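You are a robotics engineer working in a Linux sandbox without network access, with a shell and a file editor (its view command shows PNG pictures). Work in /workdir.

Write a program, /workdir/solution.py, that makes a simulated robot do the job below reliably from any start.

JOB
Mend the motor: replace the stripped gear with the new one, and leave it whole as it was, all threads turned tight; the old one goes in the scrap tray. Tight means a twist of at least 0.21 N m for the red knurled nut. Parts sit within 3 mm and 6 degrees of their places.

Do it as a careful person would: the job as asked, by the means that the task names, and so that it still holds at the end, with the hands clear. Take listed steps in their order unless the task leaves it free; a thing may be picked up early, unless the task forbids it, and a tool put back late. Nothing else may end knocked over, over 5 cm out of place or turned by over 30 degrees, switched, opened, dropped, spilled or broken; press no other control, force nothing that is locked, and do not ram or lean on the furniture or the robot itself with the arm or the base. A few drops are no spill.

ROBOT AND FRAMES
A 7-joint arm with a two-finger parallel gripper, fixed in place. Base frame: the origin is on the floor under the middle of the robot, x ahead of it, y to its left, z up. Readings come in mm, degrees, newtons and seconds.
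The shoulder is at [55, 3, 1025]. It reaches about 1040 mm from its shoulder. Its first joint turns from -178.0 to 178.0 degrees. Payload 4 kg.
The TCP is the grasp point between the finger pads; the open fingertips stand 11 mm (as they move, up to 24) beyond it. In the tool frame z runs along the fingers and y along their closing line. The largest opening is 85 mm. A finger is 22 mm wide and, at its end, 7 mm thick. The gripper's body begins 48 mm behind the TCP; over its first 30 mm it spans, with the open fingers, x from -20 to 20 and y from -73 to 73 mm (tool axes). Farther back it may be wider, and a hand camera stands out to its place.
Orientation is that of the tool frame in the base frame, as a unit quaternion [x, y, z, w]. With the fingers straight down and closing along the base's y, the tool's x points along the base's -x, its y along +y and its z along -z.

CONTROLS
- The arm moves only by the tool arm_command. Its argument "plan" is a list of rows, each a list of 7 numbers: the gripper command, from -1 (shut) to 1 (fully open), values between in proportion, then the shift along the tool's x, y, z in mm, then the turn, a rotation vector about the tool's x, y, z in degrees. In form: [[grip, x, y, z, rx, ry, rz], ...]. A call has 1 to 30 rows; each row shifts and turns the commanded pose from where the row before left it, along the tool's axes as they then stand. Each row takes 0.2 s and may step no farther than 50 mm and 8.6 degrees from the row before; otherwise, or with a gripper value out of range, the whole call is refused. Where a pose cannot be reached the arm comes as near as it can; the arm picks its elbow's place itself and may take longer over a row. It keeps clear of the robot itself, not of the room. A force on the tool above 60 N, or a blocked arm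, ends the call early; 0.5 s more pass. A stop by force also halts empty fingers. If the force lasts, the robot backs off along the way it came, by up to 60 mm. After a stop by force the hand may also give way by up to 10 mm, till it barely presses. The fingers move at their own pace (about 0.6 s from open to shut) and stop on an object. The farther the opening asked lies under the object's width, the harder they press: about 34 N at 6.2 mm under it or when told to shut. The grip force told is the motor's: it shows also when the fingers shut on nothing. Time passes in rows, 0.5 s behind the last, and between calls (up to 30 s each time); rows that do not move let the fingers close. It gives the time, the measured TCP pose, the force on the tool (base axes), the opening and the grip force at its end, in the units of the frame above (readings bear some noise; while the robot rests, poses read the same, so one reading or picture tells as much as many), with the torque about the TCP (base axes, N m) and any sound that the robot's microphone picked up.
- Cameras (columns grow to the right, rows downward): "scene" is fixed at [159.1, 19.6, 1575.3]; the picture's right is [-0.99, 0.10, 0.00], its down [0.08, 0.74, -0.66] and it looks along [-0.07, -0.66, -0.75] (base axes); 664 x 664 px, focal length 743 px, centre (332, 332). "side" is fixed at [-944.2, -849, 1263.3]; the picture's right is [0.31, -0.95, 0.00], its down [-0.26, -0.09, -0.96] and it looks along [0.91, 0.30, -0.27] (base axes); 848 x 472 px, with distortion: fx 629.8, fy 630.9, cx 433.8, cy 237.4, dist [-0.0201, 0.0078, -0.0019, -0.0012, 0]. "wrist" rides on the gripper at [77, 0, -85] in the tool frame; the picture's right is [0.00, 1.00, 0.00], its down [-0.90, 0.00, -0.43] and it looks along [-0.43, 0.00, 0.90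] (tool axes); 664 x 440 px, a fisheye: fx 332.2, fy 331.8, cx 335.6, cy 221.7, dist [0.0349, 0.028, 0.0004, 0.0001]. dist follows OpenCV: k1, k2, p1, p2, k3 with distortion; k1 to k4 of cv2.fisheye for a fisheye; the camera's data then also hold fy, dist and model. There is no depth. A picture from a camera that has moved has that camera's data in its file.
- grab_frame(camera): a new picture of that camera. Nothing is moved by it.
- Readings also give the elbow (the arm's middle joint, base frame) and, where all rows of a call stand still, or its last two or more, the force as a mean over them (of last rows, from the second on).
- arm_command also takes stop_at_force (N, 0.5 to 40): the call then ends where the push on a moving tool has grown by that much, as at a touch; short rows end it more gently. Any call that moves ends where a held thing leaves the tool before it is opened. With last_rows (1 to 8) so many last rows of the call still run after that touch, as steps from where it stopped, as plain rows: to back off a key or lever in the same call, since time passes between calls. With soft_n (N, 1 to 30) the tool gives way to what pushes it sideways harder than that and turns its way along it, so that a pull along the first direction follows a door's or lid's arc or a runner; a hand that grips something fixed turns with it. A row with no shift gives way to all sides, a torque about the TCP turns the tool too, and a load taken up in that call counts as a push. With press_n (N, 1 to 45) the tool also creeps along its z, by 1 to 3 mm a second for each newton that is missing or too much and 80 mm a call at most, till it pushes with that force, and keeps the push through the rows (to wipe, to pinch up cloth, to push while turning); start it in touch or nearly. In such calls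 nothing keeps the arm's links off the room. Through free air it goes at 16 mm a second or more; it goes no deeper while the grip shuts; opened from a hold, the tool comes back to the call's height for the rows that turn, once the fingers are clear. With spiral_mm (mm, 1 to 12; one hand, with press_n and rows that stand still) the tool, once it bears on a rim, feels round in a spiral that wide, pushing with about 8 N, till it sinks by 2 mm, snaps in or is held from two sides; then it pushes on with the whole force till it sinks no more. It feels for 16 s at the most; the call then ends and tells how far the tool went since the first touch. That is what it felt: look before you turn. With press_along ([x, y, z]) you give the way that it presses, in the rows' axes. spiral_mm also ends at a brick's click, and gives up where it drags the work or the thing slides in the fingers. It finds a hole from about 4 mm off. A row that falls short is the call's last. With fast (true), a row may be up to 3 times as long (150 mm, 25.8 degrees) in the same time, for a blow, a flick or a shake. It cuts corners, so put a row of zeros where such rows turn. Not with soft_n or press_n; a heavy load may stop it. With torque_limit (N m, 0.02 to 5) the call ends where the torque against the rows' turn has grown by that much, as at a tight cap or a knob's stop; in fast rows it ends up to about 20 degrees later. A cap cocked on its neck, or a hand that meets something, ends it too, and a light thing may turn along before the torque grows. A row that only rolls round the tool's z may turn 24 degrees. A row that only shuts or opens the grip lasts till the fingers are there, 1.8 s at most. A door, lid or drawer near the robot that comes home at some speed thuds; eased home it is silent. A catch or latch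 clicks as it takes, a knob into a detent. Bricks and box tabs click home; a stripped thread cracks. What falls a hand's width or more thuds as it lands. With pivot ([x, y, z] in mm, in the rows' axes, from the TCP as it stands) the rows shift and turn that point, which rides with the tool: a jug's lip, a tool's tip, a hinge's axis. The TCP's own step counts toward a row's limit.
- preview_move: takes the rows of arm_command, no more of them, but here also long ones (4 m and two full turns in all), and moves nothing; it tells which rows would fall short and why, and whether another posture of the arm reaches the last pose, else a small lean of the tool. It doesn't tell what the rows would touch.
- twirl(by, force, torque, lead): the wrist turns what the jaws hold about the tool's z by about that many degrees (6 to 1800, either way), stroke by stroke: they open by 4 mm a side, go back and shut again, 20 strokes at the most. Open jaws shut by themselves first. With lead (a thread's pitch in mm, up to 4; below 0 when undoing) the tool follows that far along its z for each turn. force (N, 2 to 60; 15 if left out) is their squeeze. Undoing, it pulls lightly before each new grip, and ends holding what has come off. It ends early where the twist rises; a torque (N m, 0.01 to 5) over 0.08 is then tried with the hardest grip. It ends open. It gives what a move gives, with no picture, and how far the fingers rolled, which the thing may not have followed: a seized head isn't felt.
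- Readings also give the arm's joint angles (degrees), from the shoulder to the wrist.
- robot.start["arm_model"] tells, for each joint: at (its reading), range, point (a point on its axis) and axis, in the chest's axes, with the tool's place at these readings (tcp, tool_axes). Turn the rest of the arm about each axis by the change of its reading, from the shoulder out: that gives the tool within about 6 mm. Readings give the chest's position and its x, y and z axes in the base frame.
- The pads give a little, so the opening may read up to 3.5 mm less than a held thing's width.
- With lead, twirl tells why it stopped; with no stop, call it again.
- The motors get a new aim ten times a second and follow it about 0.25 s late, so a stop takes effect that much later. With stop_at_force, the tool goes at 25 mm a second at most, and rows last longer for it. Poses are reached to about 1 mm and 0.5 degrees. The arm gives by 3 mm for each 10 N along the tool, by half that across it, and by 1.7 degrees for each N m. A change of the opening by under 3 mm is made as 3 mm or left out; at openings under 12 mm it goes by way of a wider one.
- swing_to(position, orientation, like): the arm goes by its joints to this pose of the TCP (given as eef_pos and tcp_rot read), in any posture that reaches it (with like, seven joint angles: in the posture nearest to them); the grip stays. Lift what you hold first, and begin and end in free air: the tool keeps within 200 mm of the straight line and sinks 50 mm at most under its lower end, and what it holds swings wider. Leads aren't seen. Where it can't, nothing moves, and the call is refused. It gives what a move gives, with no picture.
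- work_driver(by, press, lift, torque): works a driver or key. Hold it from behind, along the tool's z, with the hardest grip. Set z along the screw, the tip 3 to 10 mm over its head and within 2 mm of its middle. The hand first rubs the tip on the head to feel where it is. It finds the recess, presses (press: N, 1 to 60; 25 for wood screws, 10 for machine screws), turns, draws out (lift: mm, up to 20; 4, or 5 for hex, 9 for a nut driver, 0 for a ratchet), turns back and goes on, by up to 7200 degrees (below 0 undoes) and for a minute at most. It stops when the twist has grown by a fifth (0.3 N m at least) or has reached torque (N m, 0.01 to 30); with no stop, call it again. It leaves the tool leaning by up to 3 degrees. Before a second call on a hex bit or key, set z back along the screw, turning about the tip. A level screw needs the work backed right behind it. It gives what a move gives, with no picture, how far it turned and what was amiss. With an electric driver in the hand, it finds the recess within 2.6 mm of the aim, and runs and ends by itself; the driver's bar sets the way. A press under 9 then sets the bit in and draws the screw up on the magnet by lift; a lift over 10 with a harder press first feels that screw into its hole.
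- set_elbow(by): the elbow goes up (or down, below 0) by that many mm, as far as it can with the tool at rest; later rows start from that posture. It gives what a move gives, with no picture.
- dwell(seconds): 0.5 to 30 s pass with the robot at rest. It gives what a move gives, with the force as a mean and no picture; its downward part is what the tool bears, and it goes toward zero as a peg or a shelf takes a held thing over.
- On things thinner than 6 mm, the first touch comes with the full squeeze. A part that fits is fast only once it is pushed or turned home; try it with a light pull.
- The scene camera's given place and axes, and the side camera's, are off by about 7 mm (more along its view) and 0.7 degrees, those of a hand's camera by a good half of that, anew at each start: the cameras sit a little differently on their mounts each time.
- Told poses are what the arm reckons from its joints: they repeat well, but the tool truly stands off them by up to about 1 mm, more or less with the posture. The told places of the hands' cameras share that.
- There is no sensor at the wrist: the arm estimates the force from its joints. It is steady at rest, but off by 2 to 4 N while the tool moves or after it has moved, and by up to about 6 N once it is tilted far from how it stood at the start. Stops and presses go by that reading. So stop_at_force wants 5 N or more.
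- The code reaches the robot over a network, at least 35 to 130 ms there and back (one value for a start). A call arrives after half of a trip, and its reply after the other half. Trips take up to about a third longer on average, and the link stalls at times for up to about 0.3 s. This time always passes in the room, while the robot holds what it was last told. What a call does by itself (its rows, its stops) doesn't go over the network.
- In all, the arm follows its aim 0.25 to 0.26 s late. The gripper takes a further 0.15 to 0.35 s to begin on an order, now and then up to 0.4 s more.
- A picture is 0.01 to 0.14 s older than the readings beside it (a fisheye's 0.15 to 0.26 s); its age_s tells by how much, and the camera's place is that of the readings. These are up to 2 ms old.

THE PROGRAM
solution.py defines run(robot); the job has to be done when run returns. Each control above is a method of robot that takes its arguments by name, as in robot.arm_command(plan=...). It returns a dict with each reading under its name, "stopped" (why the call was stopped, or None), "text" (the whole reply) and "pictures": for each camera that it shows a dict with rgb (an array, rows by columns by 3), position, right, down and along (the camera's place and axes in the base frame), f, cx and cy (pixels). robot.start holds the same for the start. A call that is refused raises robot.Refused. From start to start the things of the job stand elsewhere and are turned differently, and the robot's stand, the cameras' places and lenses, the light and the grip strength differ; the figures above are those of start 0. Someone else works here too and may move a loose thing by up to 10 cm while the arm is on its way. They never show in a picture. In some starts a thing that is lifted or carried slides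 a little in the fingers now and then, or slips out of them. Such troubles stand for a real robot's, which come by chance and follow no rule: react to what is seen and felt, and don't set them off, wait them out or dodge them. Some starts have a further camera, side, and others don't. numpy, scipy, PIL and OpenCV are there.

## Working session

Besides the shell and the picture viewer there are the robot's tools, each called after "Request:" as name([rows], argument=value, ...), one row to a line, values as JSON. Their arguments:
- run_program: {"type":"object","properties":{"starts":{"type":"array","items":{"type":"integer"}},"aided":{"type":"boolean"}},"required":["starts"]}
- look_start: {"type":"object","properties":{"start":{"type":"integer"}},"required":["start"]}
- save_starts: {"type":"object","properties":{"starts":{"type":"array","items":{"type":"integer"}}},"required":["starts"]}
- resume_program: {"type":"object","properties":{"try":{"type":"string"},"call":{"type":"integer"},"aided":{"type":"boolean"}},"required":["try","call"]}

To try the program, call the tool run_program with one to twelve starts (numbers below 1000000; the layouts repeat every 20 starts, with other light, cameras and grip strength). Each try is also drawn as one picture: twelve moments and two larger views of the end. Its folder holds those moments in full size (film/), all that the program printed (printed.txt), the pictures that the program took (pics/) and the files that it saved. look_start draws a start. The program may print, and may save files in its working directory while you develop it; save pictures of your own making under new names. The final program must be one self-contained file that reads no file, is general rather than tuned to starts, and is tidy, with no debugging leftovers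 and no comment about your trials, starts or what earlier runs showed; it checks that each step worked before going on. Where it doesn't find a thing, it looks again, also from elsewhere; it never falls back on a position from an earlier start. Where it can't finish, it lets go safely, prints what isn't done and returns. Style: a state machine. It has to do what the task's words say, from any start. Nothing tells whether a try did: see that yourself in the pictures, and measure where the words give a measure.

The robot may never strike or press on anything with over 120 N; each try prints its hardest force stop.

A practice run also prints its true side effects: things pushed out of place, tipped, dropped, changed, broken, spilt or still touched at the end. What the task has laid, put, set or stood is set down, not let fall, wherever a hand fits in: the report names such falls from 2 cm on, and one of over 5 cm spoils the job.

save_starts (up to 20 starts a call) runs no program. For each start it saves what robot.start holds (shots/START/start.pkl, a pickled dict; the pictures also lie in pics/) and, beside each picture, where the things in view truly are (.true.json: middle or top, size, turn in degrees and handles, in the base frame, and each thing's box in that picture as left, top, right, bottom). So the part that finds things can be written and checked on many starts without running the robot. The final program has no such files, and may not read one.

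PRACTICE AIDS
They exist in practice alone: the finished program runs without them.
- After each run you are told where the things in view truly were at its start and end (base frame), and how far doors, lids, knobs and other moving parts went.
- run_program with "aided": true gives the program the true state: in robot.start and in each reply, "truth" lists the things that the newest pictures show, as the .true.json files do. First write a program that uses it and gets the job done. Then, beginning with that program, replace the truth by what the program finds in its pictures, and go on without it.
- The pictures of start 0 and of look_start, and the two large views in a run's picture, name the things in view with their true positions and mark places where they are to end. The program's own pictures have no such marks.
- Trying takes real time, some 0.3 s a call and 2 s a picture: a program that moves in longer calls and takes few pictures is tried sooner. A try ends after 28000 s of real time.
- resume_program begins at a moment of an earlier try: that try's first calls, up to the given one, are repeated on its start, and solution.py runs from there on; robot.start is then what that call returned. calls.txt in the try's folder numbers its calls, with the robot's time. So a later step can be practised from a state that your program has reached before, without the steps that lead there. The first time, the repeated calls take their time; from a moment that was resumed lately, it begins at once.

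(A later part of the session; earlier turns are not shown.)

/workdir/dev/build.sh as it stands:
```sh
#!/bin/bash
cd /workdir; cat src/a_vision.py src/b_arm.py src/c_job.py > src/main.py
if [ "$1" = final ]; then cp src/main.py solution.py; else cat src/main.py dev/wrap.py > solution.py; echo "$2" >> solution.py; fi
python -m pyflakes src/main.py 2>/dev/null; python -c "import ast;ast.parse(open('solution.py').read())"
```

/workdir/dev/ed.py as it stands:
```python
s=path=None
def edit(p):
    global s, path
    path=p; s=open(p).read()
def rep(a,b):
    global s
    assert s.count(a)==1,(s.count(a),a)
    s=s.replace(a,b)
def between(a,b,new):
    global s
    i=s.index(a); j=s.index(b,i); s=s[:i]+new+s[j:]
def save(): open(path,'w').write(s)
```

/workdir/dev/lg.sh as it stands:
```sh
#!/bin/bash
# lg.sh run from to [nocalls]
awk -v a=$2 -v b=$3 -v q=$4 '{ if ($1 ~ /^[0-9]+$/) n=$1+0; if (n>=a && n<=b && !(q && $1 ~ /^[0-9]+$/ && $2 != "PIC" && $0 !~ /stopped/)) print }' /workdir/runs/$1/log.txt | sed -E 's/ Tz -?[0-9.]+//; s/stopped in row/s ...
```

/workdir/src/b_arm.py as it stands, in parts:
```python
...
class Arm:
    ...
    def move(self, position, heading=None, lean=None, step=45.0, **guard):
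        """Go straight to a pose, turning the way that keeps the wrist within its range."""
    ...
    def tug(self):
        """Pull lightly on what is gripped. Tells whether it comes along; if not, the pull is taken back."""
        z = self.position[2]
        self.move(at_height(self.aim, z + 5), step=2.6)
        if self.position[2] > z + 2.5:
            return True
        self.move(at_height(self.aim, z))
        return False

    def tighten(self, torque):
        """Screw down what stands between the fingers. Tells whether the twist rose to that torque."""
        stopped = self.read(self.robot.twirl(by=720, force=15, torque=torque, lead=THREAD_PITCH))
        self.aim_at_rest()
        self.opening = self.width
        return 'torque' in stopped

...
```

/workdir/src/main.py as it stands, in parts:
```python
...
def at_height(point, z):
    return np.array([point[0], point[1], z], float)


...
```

Request:
run_program(starts=[40,41,42,43,44,45,46,47,48,49,50,51], aided=true)

```text
start 40: the program ran to its end; ended at 579 s after 360 calls; force stops 0; side effects: none; picture: runs/016_start40/film.png
truly, at the start (base frame, mm): new gear middle [132.0, -686.0, 748.0], turned 176.0 degrees; gear middle [171.0, -603.0, 812.0], turned -135.0 degrees; gear middle [209.0, -565.0, 812.0], turned -135.0 degrees; black retaining plate middle [173.0, -568.0, 828.0], turned -135.0 degrees; brass axle sleeve middle [179.0, -574.0, 844.0], turned -135.0 degrees; red knurled nut middle [179.0, -574.0, 859.0], turned -135.0 degrees; stripped gear middle [157.0, -552.0, 812.0], turned -135.0 degrees; scrap tray top [54.0, -506.0, 746.0], turned -180.0 degrees; scrap tray middle [54.0, -506.0, 756.0], turned -180.0 degrees
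truly, at the end (base frame, mm): new gear middle [157.0, -552.0, 812.0], turned -139.0 degrees; gear middle [171.0, -603.0, 812.0], turned -135.0 degrees; gear middle [209.0, -565.0, 812.0], turned -135.0 degrees; black retaining plate middle [174.0, -569.0, 828.0], turned -135.0 degrees; brass axle sleeve middle [179.0, -574.0, 844.0], turned -108.0 degrees; red knurled nut middle [179.0, -574.0, 859.0], turned 74.0 degrees; stripped gear middle [55.0, -507.0, 752.0], turned 1.0 degrees; scrap tray top [54.0, -506.0, 746.0], turned -180.0 degrees; scrap tray middle [54.0, -506.0, 756.0], turned -180.0 degrees; green driver board middle [-45.0, -773.0, 761.0], turned -45.0 degrees; leaflet middle [363.0, -741.0, 875.0], turned -136.0 degrees; black interface board middle [-107.0, -835.0, 761.0], turned -45.0 degrees; board rest middle [-105.0, -837.0, 749.0], turned -135.0 degrees; red rig lead middle [358.0, -275.0, 745.0]; red lead plug middle [423.0, -391.0, 748.0], turned -135.0 degrees
360 The motor is mended: new gear in, nut tight, stripped gear in the scrap tray.

start 41: the program ran to its end; ended at 780 s after 466 calls; force stops 0; side effects: none; picture: runs/016_start41/film.png
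truly, at the start (base frame, mm): new gear middle [271.0, -786.0, 748.0], turned -4.0 degrees; gear middle [241.0, -674.0, 812.0], turned -135.0 degrees; gear middle [279.0, -636.0, 812.0], turned -135.0 degrees; black retaining plate middle [244.0, -639.0, 828.0], turned -135.0 degrees; brass axle sleeve middle [249.0, -644.0, 844.0], turned -135.0 degrees; red knurled nut middle [249.0, -644.0, 859.0], turned -135.0 degrees; stripped gear middle [228.0, -622.0, 812.0], turned -135.0 degrees; scrap tray top [143.0, -578.0, 746.0], turned -135.0 degrees; yellow rig lead middle [524.0, -250.0, 745.0]; red rig lead middle [429.0, -345.0, 745.0]; yellow lead plug middle [589.0, -366.0, 748.0], turned -135.0 degrees; red lead plug middle [545.0, -411.0, 748.0], turned -135.0 degrees; yellow lead plug middle [640.0, -315.0, 748.0], turned -135.0 degrees; red lead plug middle [494.0, -462.0, 748.0], turned -135.0 degrees
truly, at the end (base frame, mm): new gear middle [228.0, -622.0, 812.0], turned -4.0 degrees; gear middle [241.0, -674.0, 812.0], turned -135.0 degrees; gear middle [279.0, -636.0, 812.0], turned -135.0 degrees; black retaining plate middle [245.0, -639.0, 828.0], turned -135.0 degrees; brass axle sleeve middle [250.0, -644.0, 844.0], turned -141.0 degrees; red knurled nut middle [249.0, -644.0, 859.0], turned 64.0 degrees; stripped gear middle [143.0, -579.0, 752.0], turned -135.0 degrees; scrap tray top [143.0, -578.0, 746.0], turned -135.0 degrees; scrap tray middle [143.0, -578.0, 756.0], turned -135.0 degrees; green driver board middle [26.0, -844.0, 761.0], turned -45.0 degrees; leaflet middle [445.0, -840.0, 875.0], turned -133.0 degrees; black interface board middle [-36.0, -906.0, 761.0], turned -45.0 degrees; red lead plug middle [494.0, -462.0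, 748.0], turned -135.0 degrees; red rig lead middle [429.0, -345.0, 745.0]; board rest middle [-34.0, -908.0, 749.0], turned -135.0 degrees
145 UNSCREW: the nut does not come off
320 GRASP: the fingers missed the brass sleeve
376 the red nut has slid in the fingers
466 The motor is mended: new gear in, nut tight, stripped gear in the scrap tray.

start 42: the program ran to its end; ended at 581 s after 343 calls; force stops 0; side effects: none; picture: runs/016_start42/film.png
truly, at the start (base frame, mm): new gear middle [340.0, -610.0, 748.0], turned -17.0 degrees; gear middle [241.0, -603.0, 812.0], turned -135.0 degrees; gear middle [279.0, -565.0, 812.0], turned -135.0 degrees; black retaining plate middle [244.0, -568.0, 828.0], turned -135.0 degrees; brass axle sleeve middle [249.0, -574.0, 844.0], turned -135.0 degrees; red knurled nut middle [249.0, -574.0, 859.0], turned -135.0 degrees; stripped gear middle [228.0, -552.0, 812.0], turned -135.0 degrees; scrap tray top [377.0, -475.0, 746.0], turned -135.0 degrees; scrap tray middle [377.0, -475.0, 756.0], turned -135.0 degrees; red rig lead middle [429.0, -275.0, 745.0]; red lead plug middle [494.0, -391.0, 748.0], turned -135.0 degrees; red lead plug middle [545.0, -340.0, 748.0], turned -135.0 degrees
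truly, at the end (base frame, mm): new gear middle [228.0, -552.0, 812.0], turned -2.0 degrees; gear middle [241.0, -603.0, 812.0], turned -135.0 degrees; gear middle [279.0, -565.0, 812.0], turned -135.0 degrees; black retaining plate middle [245.0, -568.0, 828.0], turned -135.0 degrees; brass axle sleeve middle [250.0, -574.0, 844.0], turned -135.0 degrees; red knurled nut middle [249.0, -574.0, 859.0], turned 69.0 degrees; stripped gear middle [378.0, -474.0, 752.0], turned -135.0 degrees; scrap tray top [377.0, -475.0, 746.0], turned -135.0 degrees; scrap tray middle [377.0, -475.0, 756.0], turned -135.0 degrees; red lead plug middle [494.0, -391.0, 748.0], turned -135.0 degrees; red rig lead middle [429.0, -275.0, 745.0]; red lead plug middle [545.0, -340.0, 748.0], turned -135.0 degrees; leaflet middle [417.0, -741.0, 875.0], turned -136.0 degrees; yellow lead plug middle [589.0, -296.0, 748.0], turned -135.0 degrees; yellow rig lead middle [524.0, -179.0, 745.0]; yellow lead plug middle [640.0, -245.0, 748.0], turned -135.0 degrees
343 The motor is mended: new gear in, nut tight, stripped gear in the scrap tray.

start 43: the program ran to its end; ended at 720 s after 372 calls; force stops 0; side effects: none; picture: runs/016_start43/film.png
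truly, at the start (base frame, mm): new gear middle [156.0, -637.0, 748.0], turned 69.0 degrees; gear middle [277.0, -568.0, 812.0], turned -135.0 degrees; gear middle [315.0, -530.0, 812.0], turned -135.0 degrees; black retaining plate middle [279.0, -533.0, 828.0], turned -135.0 degrees; brass axle sleeve middle [285.0, -538.0, 844.0], turned -135.0 degrees; red knurled nut middle [285.0, -538.0, 859.0], turned -135.0 degrees; stripped gear middle [263.0, -516.0, 812.0], turned -135.0 degrees; scrap tray top [124.0, -489.0, 746.0], turned 84.0 degrees; scrap tray middle [124.0, -489.0, 756.0], turned 84.0 degrees; red rig lead middle [464.0, -239.0, 745.0]; red lead plug middle [529.0, -356.0, 748.0], turned -135.0 degrees; red lead plug middle [580.0, -305.0, 748.0], turned -135.0 degrees
truly, at the end (base frame, mm): new gear middle [263.0, -517.0, 812.0], turned 24.0 degrees; gear middle [277.0, -568.0, 812.0], turned -135.0 degrees; gear middle [315.0, -530.0, 812.0], turned -135.0 degrees; black retaining plate middle [280.0, -533.0, 828.0], turned -135.0 degrees; brass axle sleeve middle [285.0, -539.0, 844.0], turned -135.0 degrees; red knurled nut middle [285.0, -538.0, 859.0], turned 79.0 degrees; stripped gear middle [124.0, -490.0, 752.0], turned -96.0 degrees; scrap tray top [124.0, -489.0, 746.0], turned 84.0 degrees; scrap tray middle [124.0, -489.0, 756.0], turned 84.0 degrees; green driver board middle [61.0, -738.0, 761.0], turned -45.0 degrees; black interface board middle [-1.0, -800.0, 761.0], turned -45.0 degrees; board rest middle [1.0, -802.0, 749.0], turned -135.0 degrees; leaflet middle [490.0, -727.0, 875.0], turned -130.0 degrees
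144 UNSCREW: the nut does not come off
372 The motor is mended: new gear in, nut tight, stripped gear in the scrap tray.

start 44: the program ran to its end; ended at 589 s after 378 calls; force stops 0; side effects: none; picture: runs/016_start44/film.png
truly, at the start (base frame, mm): new gear middle [189.0, -762.0, 748.0], turned -59.0 degrees; gear middle [241.0, -674.0, 812.0], turned -135.0 degrees; gear middle [279.0, -636.0, 812.0], turned -135.0 degrees; black retaining plate middle [244.0, -639.0, 828.0], turned -135.0 degrees; brass axle sleeve middle [249.0, -644.0, 844.0], turned -135.0 degrees; red knurled nut middle [249.0, -644.0, 859.0], turned -135.0 degrees; stripped gear middle [228.0, -622.0, 812.0], turned -135.0 degrees; scrap tray top [377.0, -545.0, 746.0], turned -135.0 degrees; red rig lead middle [429.0, -345.0, 745.0]; yellow rig lead middle [524.0, -250.0, 745.0]; red lead plug middle [494.0, -462.0, 748.0], turned -135.0 degrees; red lead plug middle [545.0, -411.0, 748.0], turned -135.0 degrees; scrap tray middle [377.0, -545.0, 756.0], turned -135.0 degrees; yellow lead plug middle [589.0, -366.0, 748.0], turned -135.0 degrees; yellow lead plug middle [640.0, -315.0, 748.0], turned -135.0 degrees
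truly, at the end (base frame, mm): new gear middle [228.0, -622.0, 812.0], turned -105.0 degrees; gear middle [241.0, -674.0, 812.0], turned -135.0 degrees; gear middle [279.0, -636.0, 812.0], turned -135.0 degrees; black retaining plate middle [244.0, -639.0, 828.0], turned -135.0 degrees; brass axle sleeve middle [250.0, -645.0, 844.0], turned -135.0 degrees; red knurled nut middle [249.0, -644.0, 859.0], turned 68.0 degrees; stripped gear middle [375.0, -546.0, 752.0], turned -141.0 degrees; scrap tray top [377.0, -545.0, 746.0], turned -135.0 degrees; scrap tray middle [377.0, -545.0, 756.0], turned -135.0 degrees; red lead plug middle [494.0, -462.0, 748.0], turned -135.0 degrees; red rig lead middle [429.0, -345.0, 745.0]; red lead plug middle [545.0, -411.0, 748.0], turned -135.0 degrees; leaflet middle [442.0, -826.0, 875.0], turned -127.0 degrees; yellow lead plug middle [589.0, -366.0, 748.0], turned -135.0 degrees; yellow rig lead middle [524.0, -250.0, 745.0]; yellow lead plug middle [640.0, -315.0, 748.0], turned -135.0 degrees
296 the red nut has slid in the fingers
378 The motor is mended: new gear in, nut tight, stripped gear in the scrap tray.

start 45: the program ran to its end; ended at 636 s after 419 calls; force stops 0; side effects: none; picture: runs/016_start45/film.png
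truly, at the start (base frame, mm): new gear middle [270.0, -415.0, 748.0], turned -116.0 degrees; gear middle [241.0, -603.0, 812.0], turned -135.0 degrees; gear middle [279.0, -565.0, 812.0], turned -135.0 degrees; black retaining plate middle [244.0, -568.0, 828.0], turned -135.0 degrees; brass axle sleeve middle [249.0, -574.0, 844.0], turned -135.0 degrees; red knurled nut middle [249.0, -574.0, 859.0], turned -135.0 degrees; stripped gear middle [228.0, -552.0, 812.0], turned -135.0 degrees; scrap tray top [377.0, -475.0, 746.0], turned -135.0 degrees; scrap tray middle [377.0, -475.0, 756.0], turned -135.0 degrees
truly, at the end (base frame, mm): new gear middle [228.0, -552.0, 812.0], turned -119.0 degrees; gear middle [241.0, -603.0, 812.0], turned -135.0 degrees; gear middle [279.0, -565.0, 812.0], turned -135.0 degrees; black retaining plate middle [244.0, -568.0, 828.0], turned -135.0 degrees; brass axle sleeve middle [250.0, -574.0, 844.0], turned -147.0 degrees; red knurled nut middle [249.0, -574.0, 859.0], turned 72.0 degrees; stripped gear middle [377.0, -475.0, 752.0], turned -135.0 degrees; scrap tray top [377.0, -475.0, 746.0], turned -135.0 degrees; scrap tray middle [377.0, -475.0, 756.0], turned -135.0 degrees; red lead plug middle [494.0, -391.0, 748.0], turned -135.0 degrees; leaflet middle [420.0, -728.0, 875.0], turned -138.0 degrees; red rig lead middle [429.0, -275.0, 745.0]; red lead plug middle [545.0, -340.0, 748.0], turned -135.0 degrees; yellow lead plug middle [589.0, -296.0, 748.0], turned -135.0 degrees; yellow rig lead middle [524.0, -179.0, 745.0]; yellow lead plug middle [640.0, -245.0, 748.0], turned -135.0 degrees
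177 the new gear has slid in the fingers
199 the new gear has slid in the fingers
342 the red nut has slid in the fingers
419 The motor is mended: new gear in, nut tight, stripped gear in the scrap tray.

start 46: the program ran to its end; ended at 621 s after 377 calls; force stops 0; side effects: none; picture: runs/016_start46/film.png
truly, at the start (base frame, mm): new gear middle [84.0, -670.0, 748.0], turned -49.0 degrees; gear middle [206.0, -639.0, 812.0], turned -135.0 degrees; gear middle [244.0, -601.0, 812.0], turned -135.0 degrees; black retaining plate middle [209.0, -603.0, 828.0], turned -135.0 degrees; brass axle sleeve middle [214.0, -609.0, 844.0], turned -135.0 degrees; red knurled nut middle [214.0, -609.0, 859.0], turned -135.0 degrees; stripped gear middle [192.0, -587.0, 812.0], turned -135.0 degrees; scrap tray top [342.0, -510.0, 746.0], turned -135.0 degrees; red rig lead middle [393.0, -310.0, 745.0]; scrap tray middle [342.0, -510.0, 756.0], turned -135.0 degrees
truly, at the end (base frame, mm): new gear middle [192.0, -587.0, 812.0], turned -49.0 degrees; gear middle [206.0, -639.0, 812.0], turned -135.0 degrees; gear middle [244.0, -601.0, 812.0], turned -135.0 degrees; black retaining plate middle [209.0, -604.0, 828.0], turned -135.0 degrees; brass axle sleeve middle [215.0, -609.0, 844.0], turned -135.0 degrees; red knurled nut middle [214.0, -609.0, 859.0], turned 68.0 degrees; stripped gear middle [341.0, -509.0, 752.0], turned -135.0 degrees; scrap tray top [342.0, -510.0, 746.0], turned -135.0 degrees; scrap tray middle [342.0, -510.0, 756.0], turned -135.0 degrees; red lead plug middle [459.0, -426.0, 748.0], turned -135.0 degrees; red rig lead middle [393.0, -310.0, 745.0]; leaflet middle [410.0, -766.0, 875.0], turned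 -128.0 degrees; red lead plug middle [510.0, -375.0, 748.0], turned -135.0 degrees; yellow lead plug middle [554.0, -331.0, 748.0], turned -135.0 degrees; yellow rig lead middle [489.0, -214.0, 745.0]; yellow lead plug middle [605.0, -280.0, 748.0], turned -135.0 degrees
298 the red nut has slid in the fingers
377 The motor is mended: new gear in, nut tight, stripped gear in the scrap tray.

start 47: the program ran to its end; ended at 692 s after 368 calls; force stops 0; side effects: none; picture: runs/016_start47/film.png
truly, at the start (base frame, mm): new gear middle [246.0, -792.0, 748.0], turned 112.0 degrees; gear middle [277.0, -639.0, 812.0], turned -135.0 degrees; gear middle [315.0, -601.0, 812.0], turned -135.0 degrees; black retaining plate middle [279.0, -603.0, 828.0], turned -135.0 degrees; brass axle sleeve middle [285.0, -609.0, 844.0], turned -135.0 degrees; red knurled nut middle [285.0, -609.0, 859.0], turned -135.0 degrees; stripped gear middle [263.0, -587.0, 812.0], turned -135.0 degrees; scrap tray top [412.0, -510.0, 746.0], turned -135.0 degrees; scrap tray middle [412.0, -510.0, 756.0], turned -135.0 degrees
truly, at the end (base frame, mm): new gear middle [263.0, -587.0, 812.0], turned 113.0 degrees; gear middle [277.0, -639.0, 812.0], turned -135.0 degrees; gear middle [315.0, -601.0, 812.0], turned -135.0 degrees; black retaining plate middle [280.0, -604.0, 828.0], turned -135.0 degrees; brass axle sleeve middle [285.0, -609.0, 844.0], turned -155.0 degrees; red knurled nut middle [285.0, -609.0, 859.0], turned 75.0 degrees; stripped gear middle [411.0, -510.0, 752.0], turned -135.0 degrees; scrap tray top [412.0, -510.0, 746.0], turned -135.0 degrees; scrap tray middle [412.0, -510.0, 756.0], turned -135.0 degrees; red lead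 plug middle [529.0, -426.0, 748.0], turned -135.0 degrees; red rig lead middle [464.0, -310.0, 745.0]; red lead plug middle [580.0, -375.0, 748.0], turned -135.0 degrees; leaflet middle [487.0, -810.0, 875.0], turned -136.0 degrees; yellow lead plug middle [625.0, -331.0, 748.0], turned -135.0 degrees; yellow rig lead middle [560.0, -215.0, 745.0]; yellow lead plug middle [676.0, -280.0, 748.0], turned -135.0 degrees
284 INSTALL: the brass sleeve slipped out of the fingers
368 The motor is mended: new gear in, nut tight, stripped gear in the scrap tray.

start 48: the program ran to its end; ended at 549 s after 345 calls; force stops 0; side effects: none; picture: runs/016_start48/film.png
truly, at the start (base frame, mm): new gear middle [675.0, -378.0, 748.0], turned -86.0 degrees; gear middle [648.0, -256.0, 812.0], turned -90.0 degrees; gear middle [648.0, -202.0, 812.0], turned -90.0 degrees; black retaining plate middle [624.0, -229.0, 828.0], turned -90.0 degrees; brass axle sleeve middle [632.0, -229.0, 844.0], turned -90.0 degrees; red knurled nut middle [632.0, -229.0, 859.0], turned -90.0 degrees; stripped gear middle [601.0, -229.0, 812.0], turned -90.0 degrees; scrap tray top [652.0, -69.0, 746.0], turned -90.0 degrees; red rig lead middle [547.0, 109.0, 745.0]; yellow rig lead middle [547.0, 244.0, 745.0]; red lead plug middle [676.0, 73.0, 748.0], turned -90.0 degrees; red lead plug middle [676.0, 145.0, 748.0], turned -90.0 degrees; yellow lead plug middle [676.0, 208.0, 748.0], turned -90.0 degrees; scrap tray middle [652.0, -69.0, 756.0], turned -90.0 degrees
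truly, at the end (base frame, mm): new gear middle [601.0, -229.0, 812.0], turned -86.0 degrees; gear middle [648.0, -256.0, 812.0], turned -90.0 degrees; gear middle [648.0, -202.0, 812.0], turned -90.0 degrees; black retaining plate middle [625.0, -229.0, 828.0], turned -90.0 degrees; brass axle sleeve middle [633.0, -229.0, 844.0], turned -90.0 degrees; red knurled nut middle [632.0, -229.0, 859.0], turned 120.0 degrees; stripped gear middle [652.0, -69.0, 752.0], turned -89.0 degrees; scrap tray top [652.0, -69.0, 746.0], turned -90.0 degrees; scrap tray middle [652.0, -69.0, 756.0], turned -90.0 degrees; red lead plug middle [676.0, 73.0, 748.0], turned -90.0 degrees; leaflet middle [861.0, -229.0, 875.0], turned -94.0 degrees; red rig lead middle [547.0, 109.0, 745.0]; red lead plug middle [676.0, 145.0, 748.0], turned -90.0 degrees; yellow lead plug middle [676.0, 208.0, 748.0], turned -90.0 degrees; yellow rig lead middle [547.0, 244.0, 745.0]; yellow lead plug middle [676.0, 280.0, 748.0], turned -90.0 degrees
345 The motor is mended: new gear in, nut tight, stripped gear in the scrap tray.

start 49: the program ran to its end; ended at 554 s after 361 calls; force stops 0; side effects: none; picture: runs/016_start49/film.png
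truly, at the start (base frame, mm): new gear middle [500.0, -391.0, 748.0], turned 166.0 degrees; gear middle [598.0, -306.0, 812.0], turned -90.0 degrees; gear middle [598.0, -252.0, 812.0], turned -90.0 degrees; black retaining plate middle [574.0, -279.0, 828.0], turned -90.0 degrees; brass axle sleeve middle [582.0, -279.0, 844.0], turned -90.0 degrees; red knurled nut middle [582.0, -279.0, 859.0], turned -90.0 degrees; stripped gear middle [551.0, -279.0, 812.0], turned -90.0 degrees; scrap tray top [602.0, -119.0, 746.0], turned -90.0 degrees; yellow rig lead middle [497.0, 194.0, 745.0]; red rig lead middle [497.0, 59.0, 745.0]; yellow lead plug middle [626.0, 158.0, 748.0], turned -90.0 degrees; red lead plug middle [626.0, 95.0, 748.0], turned -90.0 degrees; yellow lead plug middle [626.0, 230.0, 748.0], turned -90.0 degrees; red lead plug middle [626.0, 23.0, 748.0], turned -90.0 degrees; scrap tray middle [602.0, -119.0, 756.0], turned -90.0 degrees
truly, at the end (base frame, mm): new gear middle [552.0, -279.0, 812.0], turned 151.0 degrees; gear middle [598.0, -306.0, 812.0], turned -90.0 degrees; gear middle [598.0, -252.0, 812.0], turned -90.0 degrees; black retaining plate middle [575.0, -279.0, 828.0], turned -90.0 degrees; brass axle sleeve middle [582.0, -279.0, 844.0], turned -89.0 degrees; red knurled nut middle [582.0, -279.0, 859.0], turned 114.0 degrees; stripped gear middle [601.0, -119.0, 752.0], turned -89.0 degrees; scrap tray top [602.0, -119.0, 746.0], turned -90.0 degrees; scrap tray middle [602.0, -119.0, 756.0], turned -90.0 degrees; red lead plug middle [626.0, 23.0, 748.0], turned -90.0 degrees; red rig lead middle [497.0, 59.0, 745.0]; red lead plug middle [626.0, 95.0, 748.0], turned -90.0 degrees; leaflet middle [845.0, -274.0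, 875.0], turned -83.0 degrees; yellow lead plug middle [626.0, 158.0, 748.0], turned -90.0 degrees; yellow rig lead middle [497.0, 194.0, 745.0]; yellow lead plug middle [626.0, 230.0, 748.0], turned -90.0 degrees
209 GRASP: the fingers missed the retaining plate
361 The motor is mended: new gear in, nut tight, stripped gear in the scrap tray.

start 50: the program ran to its end; ended at 581 s after 357 calls; force stops 0; side effects: none; picture: runs/016_start50/film.png
truly, at the start (base frame, mm): new gear middle [36.0, -575.0, 748.0], turned -61.0 degrees; gear middle [206.0, -639.0, 812.0], turned -135.0 degrees; gear middle [244.0, -601.0, 812.0], turned -135.0 degrees; black retaining plate middle [209.0, -603.0, 828.0], turned -135.0 degrees; brass axle sleeve middle [214.0, -609.0, 844.0], turned -135.0 degrees; red knurled nut middle [214.0, -609.0, 859.0], turned -135.0 degrees; stripped gear middle [192.0, -587.0, 812.0], turned -135.0 degrees; scrap tray top [341.0, -510.0, 746.0], turned -135.0 degrees; yellow rig lead middle [489.0, -215.0, 745.0]; red rig lead middle [393.0, -310.0, 745.0]; yellow lead plug middle [554.0, -331.0, 748.0], turned -135.0 degrees; red lead plug middle [510.0, -375.0, 748.0], turned -135.0 degrees; yellow lead plug middle [605.0, -280.0, 748.0], turned -135.0 degrees; red lead plug middle [459.0, -426.0, 748.0], turned -135.0 degrees
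truly, at the end (base frame, mm): new gear middle [192.0, -587.0, 812.0], turned -60.0 degrees; gear middle [206.0, -639.0, 812.0], turned -135.0 degrees; gear middle [244.0, -601.0, 812.0], turned -135.0 degrees; black retaining plate middle [209.0, -604.0, 828.0], turned -135.0 degrees; brass axle sleeve middle [215.0, -609.0, 844.0], turned -135.0 degrees; red knurled nut middle [214.0, -609.0, 859.0], turned 67.0 degrees; stripped gear middle [341.0, -511.0, 752.0], turned -135.0 degrees; scrap tray top [341.0, -510.0, 746.0], turned -135.0 degrees; scrap tray middle [341.0, -510.0, 756.0], turned -135.0 degrees; red lead plug middle [459.0, -426.0, 748.0], turned -135.0 degrees; leaflet middle [378.0, -759.0, 875.0], turned -136.0 degrees; red rig lead middle [393.0, -310.0, 745.0]; red lead plug middle [510.0, -375.0, 748.0], turned -135.0 degrees; yellow lead plug middle [554.0, -331.0, 748.0], turned -135.0 degrees; yellow rig lead middle [489.0, -215.0, 745.0]; yellow lead plug middle [605.0, -280.0, 748.0], turned -135.0 degrees
357 The motor is mended: new gear in, nut tight, stripped gear in the scrap tray.

start 51: the program ran to its end; ended at 621 s after 376 calls; force stops 0; side effects: none; picture: runs/016_start51/film.png
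truly, at the start (base frame, mm): new gear middle [341.0, -722.0, 748.0], turned 115.0 degrees; gear middle [277.0, -639.0, 812.0], turned -135.0 degrees; gear middle [315.0, -601.0, 812.0], turned -135.0 degrees; black retaining plate middle [279.0, -603.0, 828.0], turned -135.0 degrees; brass axle sleeve middle [285.0, -609.0, 844.0], turned -135.0 degrees; red knurled nut middle [285.0, -609.0, 859.0], turned -135.0 degrees; stripped gear middle [263.0, -587.0, 812.0], turned -135.0 degrees; scrap tray top [412.0, -510.0, 746.0], turned -135.0 degrees
truly, at the end (base frame, mm): new gear middle [263.0, -587.0, 812.0], turned 115.0 degrees; gear middle [277.0, -639.0, 812.0], turned -135.0 degrees; gear middle [315.0, -601.0, 812.0], turned -135.0 degrees; black retaining plate middle [280.0, -604.0, 828.0], turned -135.0 degrees; brass axle sleeve middle [285.0, -609.0, 844.0], turned -135.0 degrees; red knurled nut middle [285.0, -609.0, 859.0], turned 73.0 degrees; stripped gear middle [412.0, -510.0, 752.0], turned -136.0 degrees; scrap tray top [412.0, -510.0, 746.0], turned -135.0 degrees; scrap tray middle [412.0, -510.0, 756.0], turned -135.0 degrees; red lead plug middle [529.0, -426.0, 748.0], turned -135.0 degrees; red rig lead middle [464.0, -310.0, 745.0]; red lead plug middle [580.0, -375.0, 748.0], turned -135.0 degrees; leaflet middle [482.0, -802.0, 875.0], turned -131.0 degrees; yellow lead plug middle [625.0, -331.0, 748.0], turned -135.0 degrees; yellow rig lead middle [560.0, -215.0, 745.0]; yellow lead plug middle [676.0, -280.0, 748.0], turned -135.0 degrees
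376 The motor is mended: new gear in, nut tight, stripped gear in the scrap tray.
```

```bash
cd /workdir; dev/lg.sh 016_start41 30 160 | grep -v PIC | awk 'NR<14 || NR>62' | awk '{ if ($2=="arm" && $3==2 || $1 !~ /^[0-9]/) print }' | cut -c1-170 | head -40; for s in 41 44 45 46; do grep -B4 "PRINT the red nut has slid" runs/016_start$s/log.txt | grep -E "see_in|HELD" | sed -E 's/ F \[.*HELD/ HELD/' | cut -c1-170; done
```

```text
 > on_peg (red nut) -> S([250.9, -644.0, 851.1] y135.0 s0.89) TRUE ([249.0, -644.0, 851.5], -135.0, 0)
 > place_of (red nut, S([250.9, -644.0, 851.1] y135.0 s0.89)) -> Place.MOTOR TRUE ([249.0, -644.0, 851.5], -135.0, 0)
STATE approach ('red nut', 'MAT') tries 1 cpu 7
STATE grasp ('red nut', 'MAT') tries 1 cpu 7
STATE unscrew ('red nut', 'MAT') tries 1 cpu 7
   94 arm 2  175.6 [251.8, -643.4, 878.8] F [-1.8, -0.7, -1.5] w 30.4 j -46 41 86 104  
   106 arm 2  202.2 [251.6, -643.1, 875.9] F [0.1, 0.1, -1.0] w 30.1 j -44 39 85 105  
PRINT UNSCREW: the nut does not come off
STATE recover ('red nut', 'MAT') tries 2 cpu 7
STATE locate ('red nut', 'MAT') tries 2 cpu 7
 > on_peg (red nut) -> S([250.9, -644.0, 862.1] y135.0 s0.94) TRUE ([250.0, -644.0, 862.5], -149.0, 0)
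 > place_of (red nut, S([250.9, -644.0, 862.1] y135.0 s0.94)) -> Place.ASTRAY TRUE ([250.0, -644.0, 862.5], -149.0, 0)
STATE approach ('red nut', 'MAT') tries 3 cpu 7
STATE grasp ('red nut', 'MAT') tries 3 cpu 7
STATE unscrew ('red nut', 'MAT') tries 3 cpu 7
   158 arm 2  308.7 [251.1, -644.3, 893.3] F [0.2, -1.2, -0.3] w 30.4 j -49 43 88 104  
STATE park ('red nut', 'MAT') tries 3 cpu 7
 > parking_spot (red nut, 46.0, 0.0) -> [220.9, -504.0, 741.6] TRUE ([251.0, -644.0, 873.5], 90.0, 1)
   373 arm 7  578.1 [221.4, -505.4, 900.0] HELD [-0.8, -1.4, 23.5] y91 t0
   374 arm 4  579.6 [251.8, -644.4, 899.4] HELD [-1.0, -0.2, 21.9] y91 t0
 > see_in_hand (Grip([-0.5, 0.3, 25.9] y0.0 d0.5 True)) -> Grip([-3.1, 0.3, 25.9] y0.0 d3.1 True) 
   293 arm 7  423.6 [159.2, -555.8, 899.3] HELD [1.1, 0.0, 31.8] y91 t1
   294 arm 3  424.9 [249.1, -644.1, 898.8] HELD [1.4, 0.0, 30.3] y91 t0
 > see_in_hand (Grip([0.3, 0.3, 25.6] y0.0 d0.7 True)) -> Grip([4.1, -0.1, 25.6] y0.0 d-4.2 True) 
   339 arm 7  469.5 [159.2, -483.3, 898.7] HELD [0.8, 0.3, 24.2] y93 t1
   340 arm 3  470.9 [250.3, -574.2, 897.9] HELD [1.4, -0.4, 20.4] y93 t0
 > see_in_hand (Grip([0.5, 0.1, 25.3] y0.0 d0.9 True)) -> Grip([-2.9, 0.2, 25.3] y0.0 d4.1 True) 
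   295 arm 7  450.8 [123.4, -519.4, 898.8] HELD [0.8, 0.1, 30.3] y89 t1
   296 arm 3  452.8 [213.7, -608.5, 899.0] HELD [0.6, -0.1, 30.5] y89 t1
 > see_in_hand (Grip([0.1, 0.2, 25.4] y0.0 d0.5 True)) -> Grip([5.4, 0.6, 25.4] y0.0 d-5.6 True) 
```

```bash
cd /workdir; grep CAL runs/016_start4[137]/log.txt | cut -c1-200; dev/lg.sh 016_start41 38 145 | grep -v PIC | sed -E 's/ j .*//' | cut -c1-100 | awk 'NR<16 || (NR>44 && NR<84)'
```

```text
runs/016_start41/log.txt:CAL S([250.9, -644.0, 741.6] y-44.9 s20.00) [-2.06, -2.63, -5.6, -0.05, -0.18, 0.49] front 134.9994741541873 ([249.0, -644.0, 851.5], -135.0, 0) {'new gear': 'S([273.4, -785.6
runs/016_start43/log.txt:CAL S([285.1, -538.2, 741.6] y135.1 s21.00) [-1.82, -0.05, -1.4, -0.6, 0.2, -0.5] front 135.3995961748064 ([285.0, -538.0, 851.5], -135.0, 0) {'new gear': 'S([156.6, -637.5, 7
runs/016_start47/log.txt:CAL S([285.0, -608.0, 741.5] y-44.9 s21.00) [-6.16, -0.66, 1.05, -0.21, -0.03, 0.11] front 135.17373491527584 ([285.0, -609.0, 851.5], -135.0, 0) {'new gear': 'S([246.9, -790.
   38 arm 1  50.9 [250.1, -644.2, 876.7] F [0.1, -4.3, 2.0] w 31.6
   39 arm 10  55.3 [250.3, -644.0, 877.6] F [-0.5, -1.6, 0.7] w 31.6
   40 arm 2  56.3 [250.3, -644.1, 877.6] F [0.0, -3.7, -5.5] w 31.6
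   41 arm 1  57.1 [250.3, -644.0, 877.6] F [0.6, -3.0, 0.6] w 31.6
   42 arm 1  58.2 [251.0, -643.4, 877.0] F [-0.3, 0.3, -0.3] w 42.5
   43 arm 10  62.7 [250.9, -643.8, 876.4] F [0.1, -1.8, -0.4] w 42.5
   44 arm 1  63.8 [250.8, -644.2, 877.0] F [0.7, -3.4, -0.6] w 31.6
   45 arm 10  68.2 [250.0, -644.5, 878.4] F [-1.6, -2.3, -0.6] w 31.6
   46 arm 2  69.2 [250.0, -644.5, 878.4] F [-1.7, -3.4, -5.9] w 31.6
   47 arm 1  69.9 [250.0, -644.5, 878.4] F [-2.2, -1.8, 0.6] w 31.6
   48 arm 1  71.3 [251.1, -643.6, 877.1] F [-0.5, -0.9, -0.3] w 42.5
   49 arm 10  75.6 [251.9, -643.7, 877.6] F [-0.4, -1.8, -1.0] w 42.5
   50 arm 1  77.3 [250.6, -644.4, 877.7] F [-0.4, -3.1, -0.7] w 31.3
   51 arm 10  81.6 [250.0, -644.6, 878.4] F [-2.0, -1.8, -1.0] w 31.3
   52 arm 2  82.6 [250.0, -644.7, 878.3] F [-1.6, -3.3, -5.8] w 31.3
   82 arm 2  149.6 [249.7, -644.8, 877.6] F [-3.9, -4.3, -4.5] w 30.4
   83 arm 1  150.4 [249.7, -644.8, 877.6] F [-4.3, -2.7, 1.9] w 30.4
   84 arm 1  151.5 [251.0, -643.7, 875.5] F [-1.5, -1.2, 0.7] w 41.9
   85 arm 10  155.9 [251.5, -643.5, 875.1] F [-0.4, -1.8, -0.5] w 41.9
   86 arm 1  157.2 [251.0, -644.7, 876.1] F [-1.2, -3.9, 0.1] w 30.4
   87 arm 10  161.6 [249.8, -644.7, 877.0] F [-2.0, -2.6, 2.1] w 30.4
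   88 arm 2  162.6 [249.8, -644.7, 877.1] F [-1.6, -3.4, -1.4] w 30.4
   89 arm 1  163.4 [249.8, -644.7, 877.0] F [-2.2, -2.3, 3.7] w 30.4
   90 arm 1  164.8 [249.9, -644.6, 876.8] F [-0.2, -0.8, 0.3] w 41.9
   91 arm 10  169.1 [251.5, -643.7, 875.1] F [-0.8, -0.4, 0.8] w 41.9
   92 arm 1  170.3 [250.9, -644.4, 875.0] F [-0.6, -1.8, 0.8] w 30.4
   93 arm 10  174.6 [250.2, -644.7, 876.5] F [-2.4, -2.7, -1.3] w 30.4
   94 arm 2  175.6 [251.8, -643.4, 878.8] F [-1.8, -0.7, -1.5] w 30.4
   95 arm 1  176.4 [250.5, -644.1, 875.3] F [-3.0, -1.8, -0.5] w 30.4
   96 arm 1  177.6 [251.2, -643.5, 874.7] F [-1.3, -0.3, -1.2] w 41.9
   97 arm 10  182.0 [251.2, -643.5, 874.6] F [0.6, -1.0, -0.6] w 41.9
   98 arm 1  183.4 [250.9, -644.0, 874.5] F [0.7, -2.0, -0.7] w 30.1
   99 arm 10  187.7 [250.4, -644.4, 875.2] F [-2.0, -3.3, -0.5] w 30.1
   100 arm 1  188.7 [251.5, -643.3, 877.5] F [-1.0, -1.2, -1.4] w 30.1
   101 arm 1  189.4 [250.6, -644.0, 874.6] F [0.2, -3.2, 1.4] w 30.1
   102 arm 1  190.6 [250.5, -643.7, 872.3] F [-0.1, -2.0, -0.9] w 41.9
   103 arm 10  195.1 [251.5, -643.7, 872.7] F [-0.5, -0.9, -0.5] w 41.9
   104 arm 1  196.8 [251.0, -644.2, 872.7] F [-0.5, -2.6, -0.8] w 30.1
   105 arm 10  201.2 [250.2, -644.4, 874.0] F [-2.6, -1.4, -0.4] w 30.1
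   106 arm 2  202.2 [251.6, -643.1, 875.9] F [0.1, 0.1, -1.0] w 30.1
   107 arm 1  202.9 [250.6, -644.1, 872.7] F [-2.2, -0.5, 2.2] w 30.1
   108 arm 1  204.1 [251.0, -643.4, 870.9] F [-0.5, -0.2, 0.3] w 41.9
   109 arm 10  208.6 [251.3, -643.1, 871.4] F [-0.4, -0.6, -0.8] w 41.9
   110 arm 1  210.3 [250.9, -644.2, 871.0] F [-0.5, -0.8, -0.8] w 30.4
   111 arm 10  214.7 [251.0, -643.9, 872.5] F [-0.5, -0.6, -0.7] w 30.1
   112 arm 1  215.5 [251.3, -643.7, 874.9] F [-0.8, -1.2, -1.3] w 30.1
   113 arm 1  216.3 [250.4, -644.0, 869.2] F [-0.5, -1.3, -1.0] w 30.1
   114 arm 1  217.7 [251.3, -643.9, 869.3] F [-0.1, -1.0, -0.8] w 41.9
   115 arm 10  222.1 [250.8, -643.7, 869.4] F [-0.5, -0.2, -1.6] w 41.9
   116 arm 1  224.2 [250.5, -644.1, 869.6] F [-0.5, -2.7, -1.1] w 30.1
   117 arm 10  228.5 [251.5, -643.1, 870.2] F [-0.6, 1.4, -1.6] w 30.4
   118 arm 1  229.3 [251.5, -643.1, 870.2] F [-0.7, 3.4, -4.0] w 30.4
   119 arm 1  230.1 [251.5, -643.1, 870.2] F [-0.3, 4.4, 1.7] w 30.4
   120 arm 1  231.7 [251.6, -643.2, 870.3] F [-0.5, 0.4, -1.4] w 41.9
```

```bash
cd /workdir; PYTHONPATH=dev python - <<'E'
from ed import *
edit('src/b_arm.py')
between("        z = self.position[2]\n        self.move(at_height(self.aim, z + 5)", "    def tighten", """        aim, z = self.aim, self.position[2]
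        self.move(at_height(aim, z + 7), step=3.0)
        if self.position[2] > z + 2.5:
            return True
        self.move(aim)
        return False

""")
save()
E
dev/build.sh dev "DROP = 0"; dev/lg.sh 016_start47 285 368 | grep -v PIC | sed -E 's/ j( -?[0-9]+)+//; s/HELD.*//' | sed -n '/STATE install (.red nut/,$p' | cut -c1-130 | awk 'NR>8' | head -48
```

```text
   338 arm 1  497.8 [284.8, -608.7, 893.4] F [-1.2, -0.1, -0.2] w 30.3  
   339 arm 8 G 499.8 [284.3, -608.8, 887.8] F [-1.5, 0.1, 0.6] w 30.3 stop 7: FORCE a 
   340 arm 1  500.6 [284.3, -608.8, 887.8] F [-1.4, 0.0, 0.5] w 30.3  
   341 arm 1  501.4 [284.3, -608.8, 887.8] F [-1.6, 0.5, 3.2] w 30.3  
   342 arm 10 G 505.6 [285.5, -608.5, 886.2] F [0.1, 2.2, 2.6] w 30.3  
   343 arm 3  506.8 [285.5, -608.5, 886.3] F [2.0, -1.9, -7.0] w 30.3  
   344 arm 1  507.6 [285.5, -608.5, 886.3] F [2.0, 0.1, -0.6] w 30.3  
   345 arm 1  509.0 [284.0, -608.7, 886.3] F [-0.8, 2.2, 0.1] w 41.5  
   346 arm 11  513.3 [284.4, -609.0, 885.9] F [-0.5, 0.6, -0.5] w 41.5  
STATE screw ('red nut', 'MOTOR') tries 1 cpu 25
   347 arm 1  514.5 [284.5, -608.7, 886.5] F [-0.9, 0.4, -0.1] w 30.3  
   348 arm 10 G 517.7 [284.4, -607.9, 886.0] F [0.6, 1.4, 0.3] w 30.3 stop 5: the torque grew by the amount asked; the c 
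   349 arm 1  518.9 [284.4, -608.0, 886.1] F [0.5, 0.0, 0.4] w 41.5  
   350 arm 4  520.8 [284.2, -608.1, 885.6] F [1.1, -0.5, 1.0] w 41.5  
STATE tighten ('red nut', 'MOTOR') tries 1 cpu 25
   351 twi 0 G 571.2 [284.7, -608.6, 882.1] F [0.4, -0.7, -0.1] w 45.6   fingers rolled: 720.0
   352 twi 0 G 631.2 [285.1, -608.2, 878.4] F [0.0, 0.6, 2.0] w 45.6   fingers rolled: 720.0
   353 twi 0 G 674.0 [285.0, -608.1, 876.2] F [0.6, 0.8, -1.5] w 45.6 the twist at the wrist rose to the torque asked for  fingers
   354 arm 1  675.1 [285.0, -608.1, 876.3] F [-0.2, 1.0, -1.3] w 30.3  
   355 arm 14 G 676.4 [285.0, -608.1, 876.3] F [1.8, -1.0, -1.1] w 30.3 stop 3: the torque grew by the amount asked; the c 
   356 arm 1  677.4 [285.0, -608.1, 876.3] F [1.3, -0.4, -0.9] w 41.5  
   357 arm 1  678.2 [285.2, -608.2, 904.1] F [-0.5, -0.2, -0.3] w 41.5  
   358 arm 13  681.4 [285.8, -608.0, 904.2] F [-0.7, 1.5, 2.0] w 0.0  
   359 arm 15 G 684.2 [285.4, -608.0, 890.3] F [0.8, 2.2, 0.8] w 0.0 stop 11: FORCE  
   360 arm 1  685.0 [284.8, -608.0, 903.9] F [0.5, 2.6, 0.5] w 0.0  
 > touch_nut () -> 865.8 
STATE locate ('red nut', 'MOTOR') tries 1 cpu 25
   361 arm 1  686.3 [285.2, -608.4, 914.0] F [0.5, 0.7, -0.7] w 70.0  
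   362 arm 1  687.3 [264.2, -586.5, 914.3] F [-1.4, 0.5, -1.1] w 70.0  
 > on_peg (red nut) -> S([285.0, -608.0, 851.2] y135.2 s0.97) TRUE ([285.0, -609.0, 851.5], 75.0, 0)
 > place_of (red nut, S([285.0, -608.0, 851.2] y135.2 s0.97)) -> Place.MOTOR TRUE ([285.0, -609.0, 851.5], 75.0, 0)
PRINT the red nut is on the motor
STATE locate ('stripped gear', 'TRAY') tries 0 cpu 26
 > plan (stripped gear, S([411.3, -508.6, 745.5] y-0.0 s1.00)) -> Way([411.3, -508.6, 769.7] h135 l0 c7) TRUE ([411.0, -510.0, 745
   365 arm 4  690.0 [411.0, -507.8, 914.5] F [-1.7, 0.1, -0.3] w 70.0  
 > confirm (stripped gear, S([411.3, -508.6, 745.5] y-0.0 s1.00)) -> S([412.3, -509.4, 741.5] y0.0 s1.00) TRUE ([411.0, -510.0, 74
 > place_of (stripped gear, S([412.3, -509.4, 741.5] y0.0 s1.00)) -> Place.TRAY TRUE ([411.0, -510.0, 745.5], -135.0, 0)
PRINT the stripped gear is in the scrap tray
   368 arm 1  692.4 [410.3, -507.8, 939.8] F [-0.5, 1.6, -0.9] w 70.0  
PRINT The motor is mended: new gear in, nut tight, stripped gear in the scrap tray.
```

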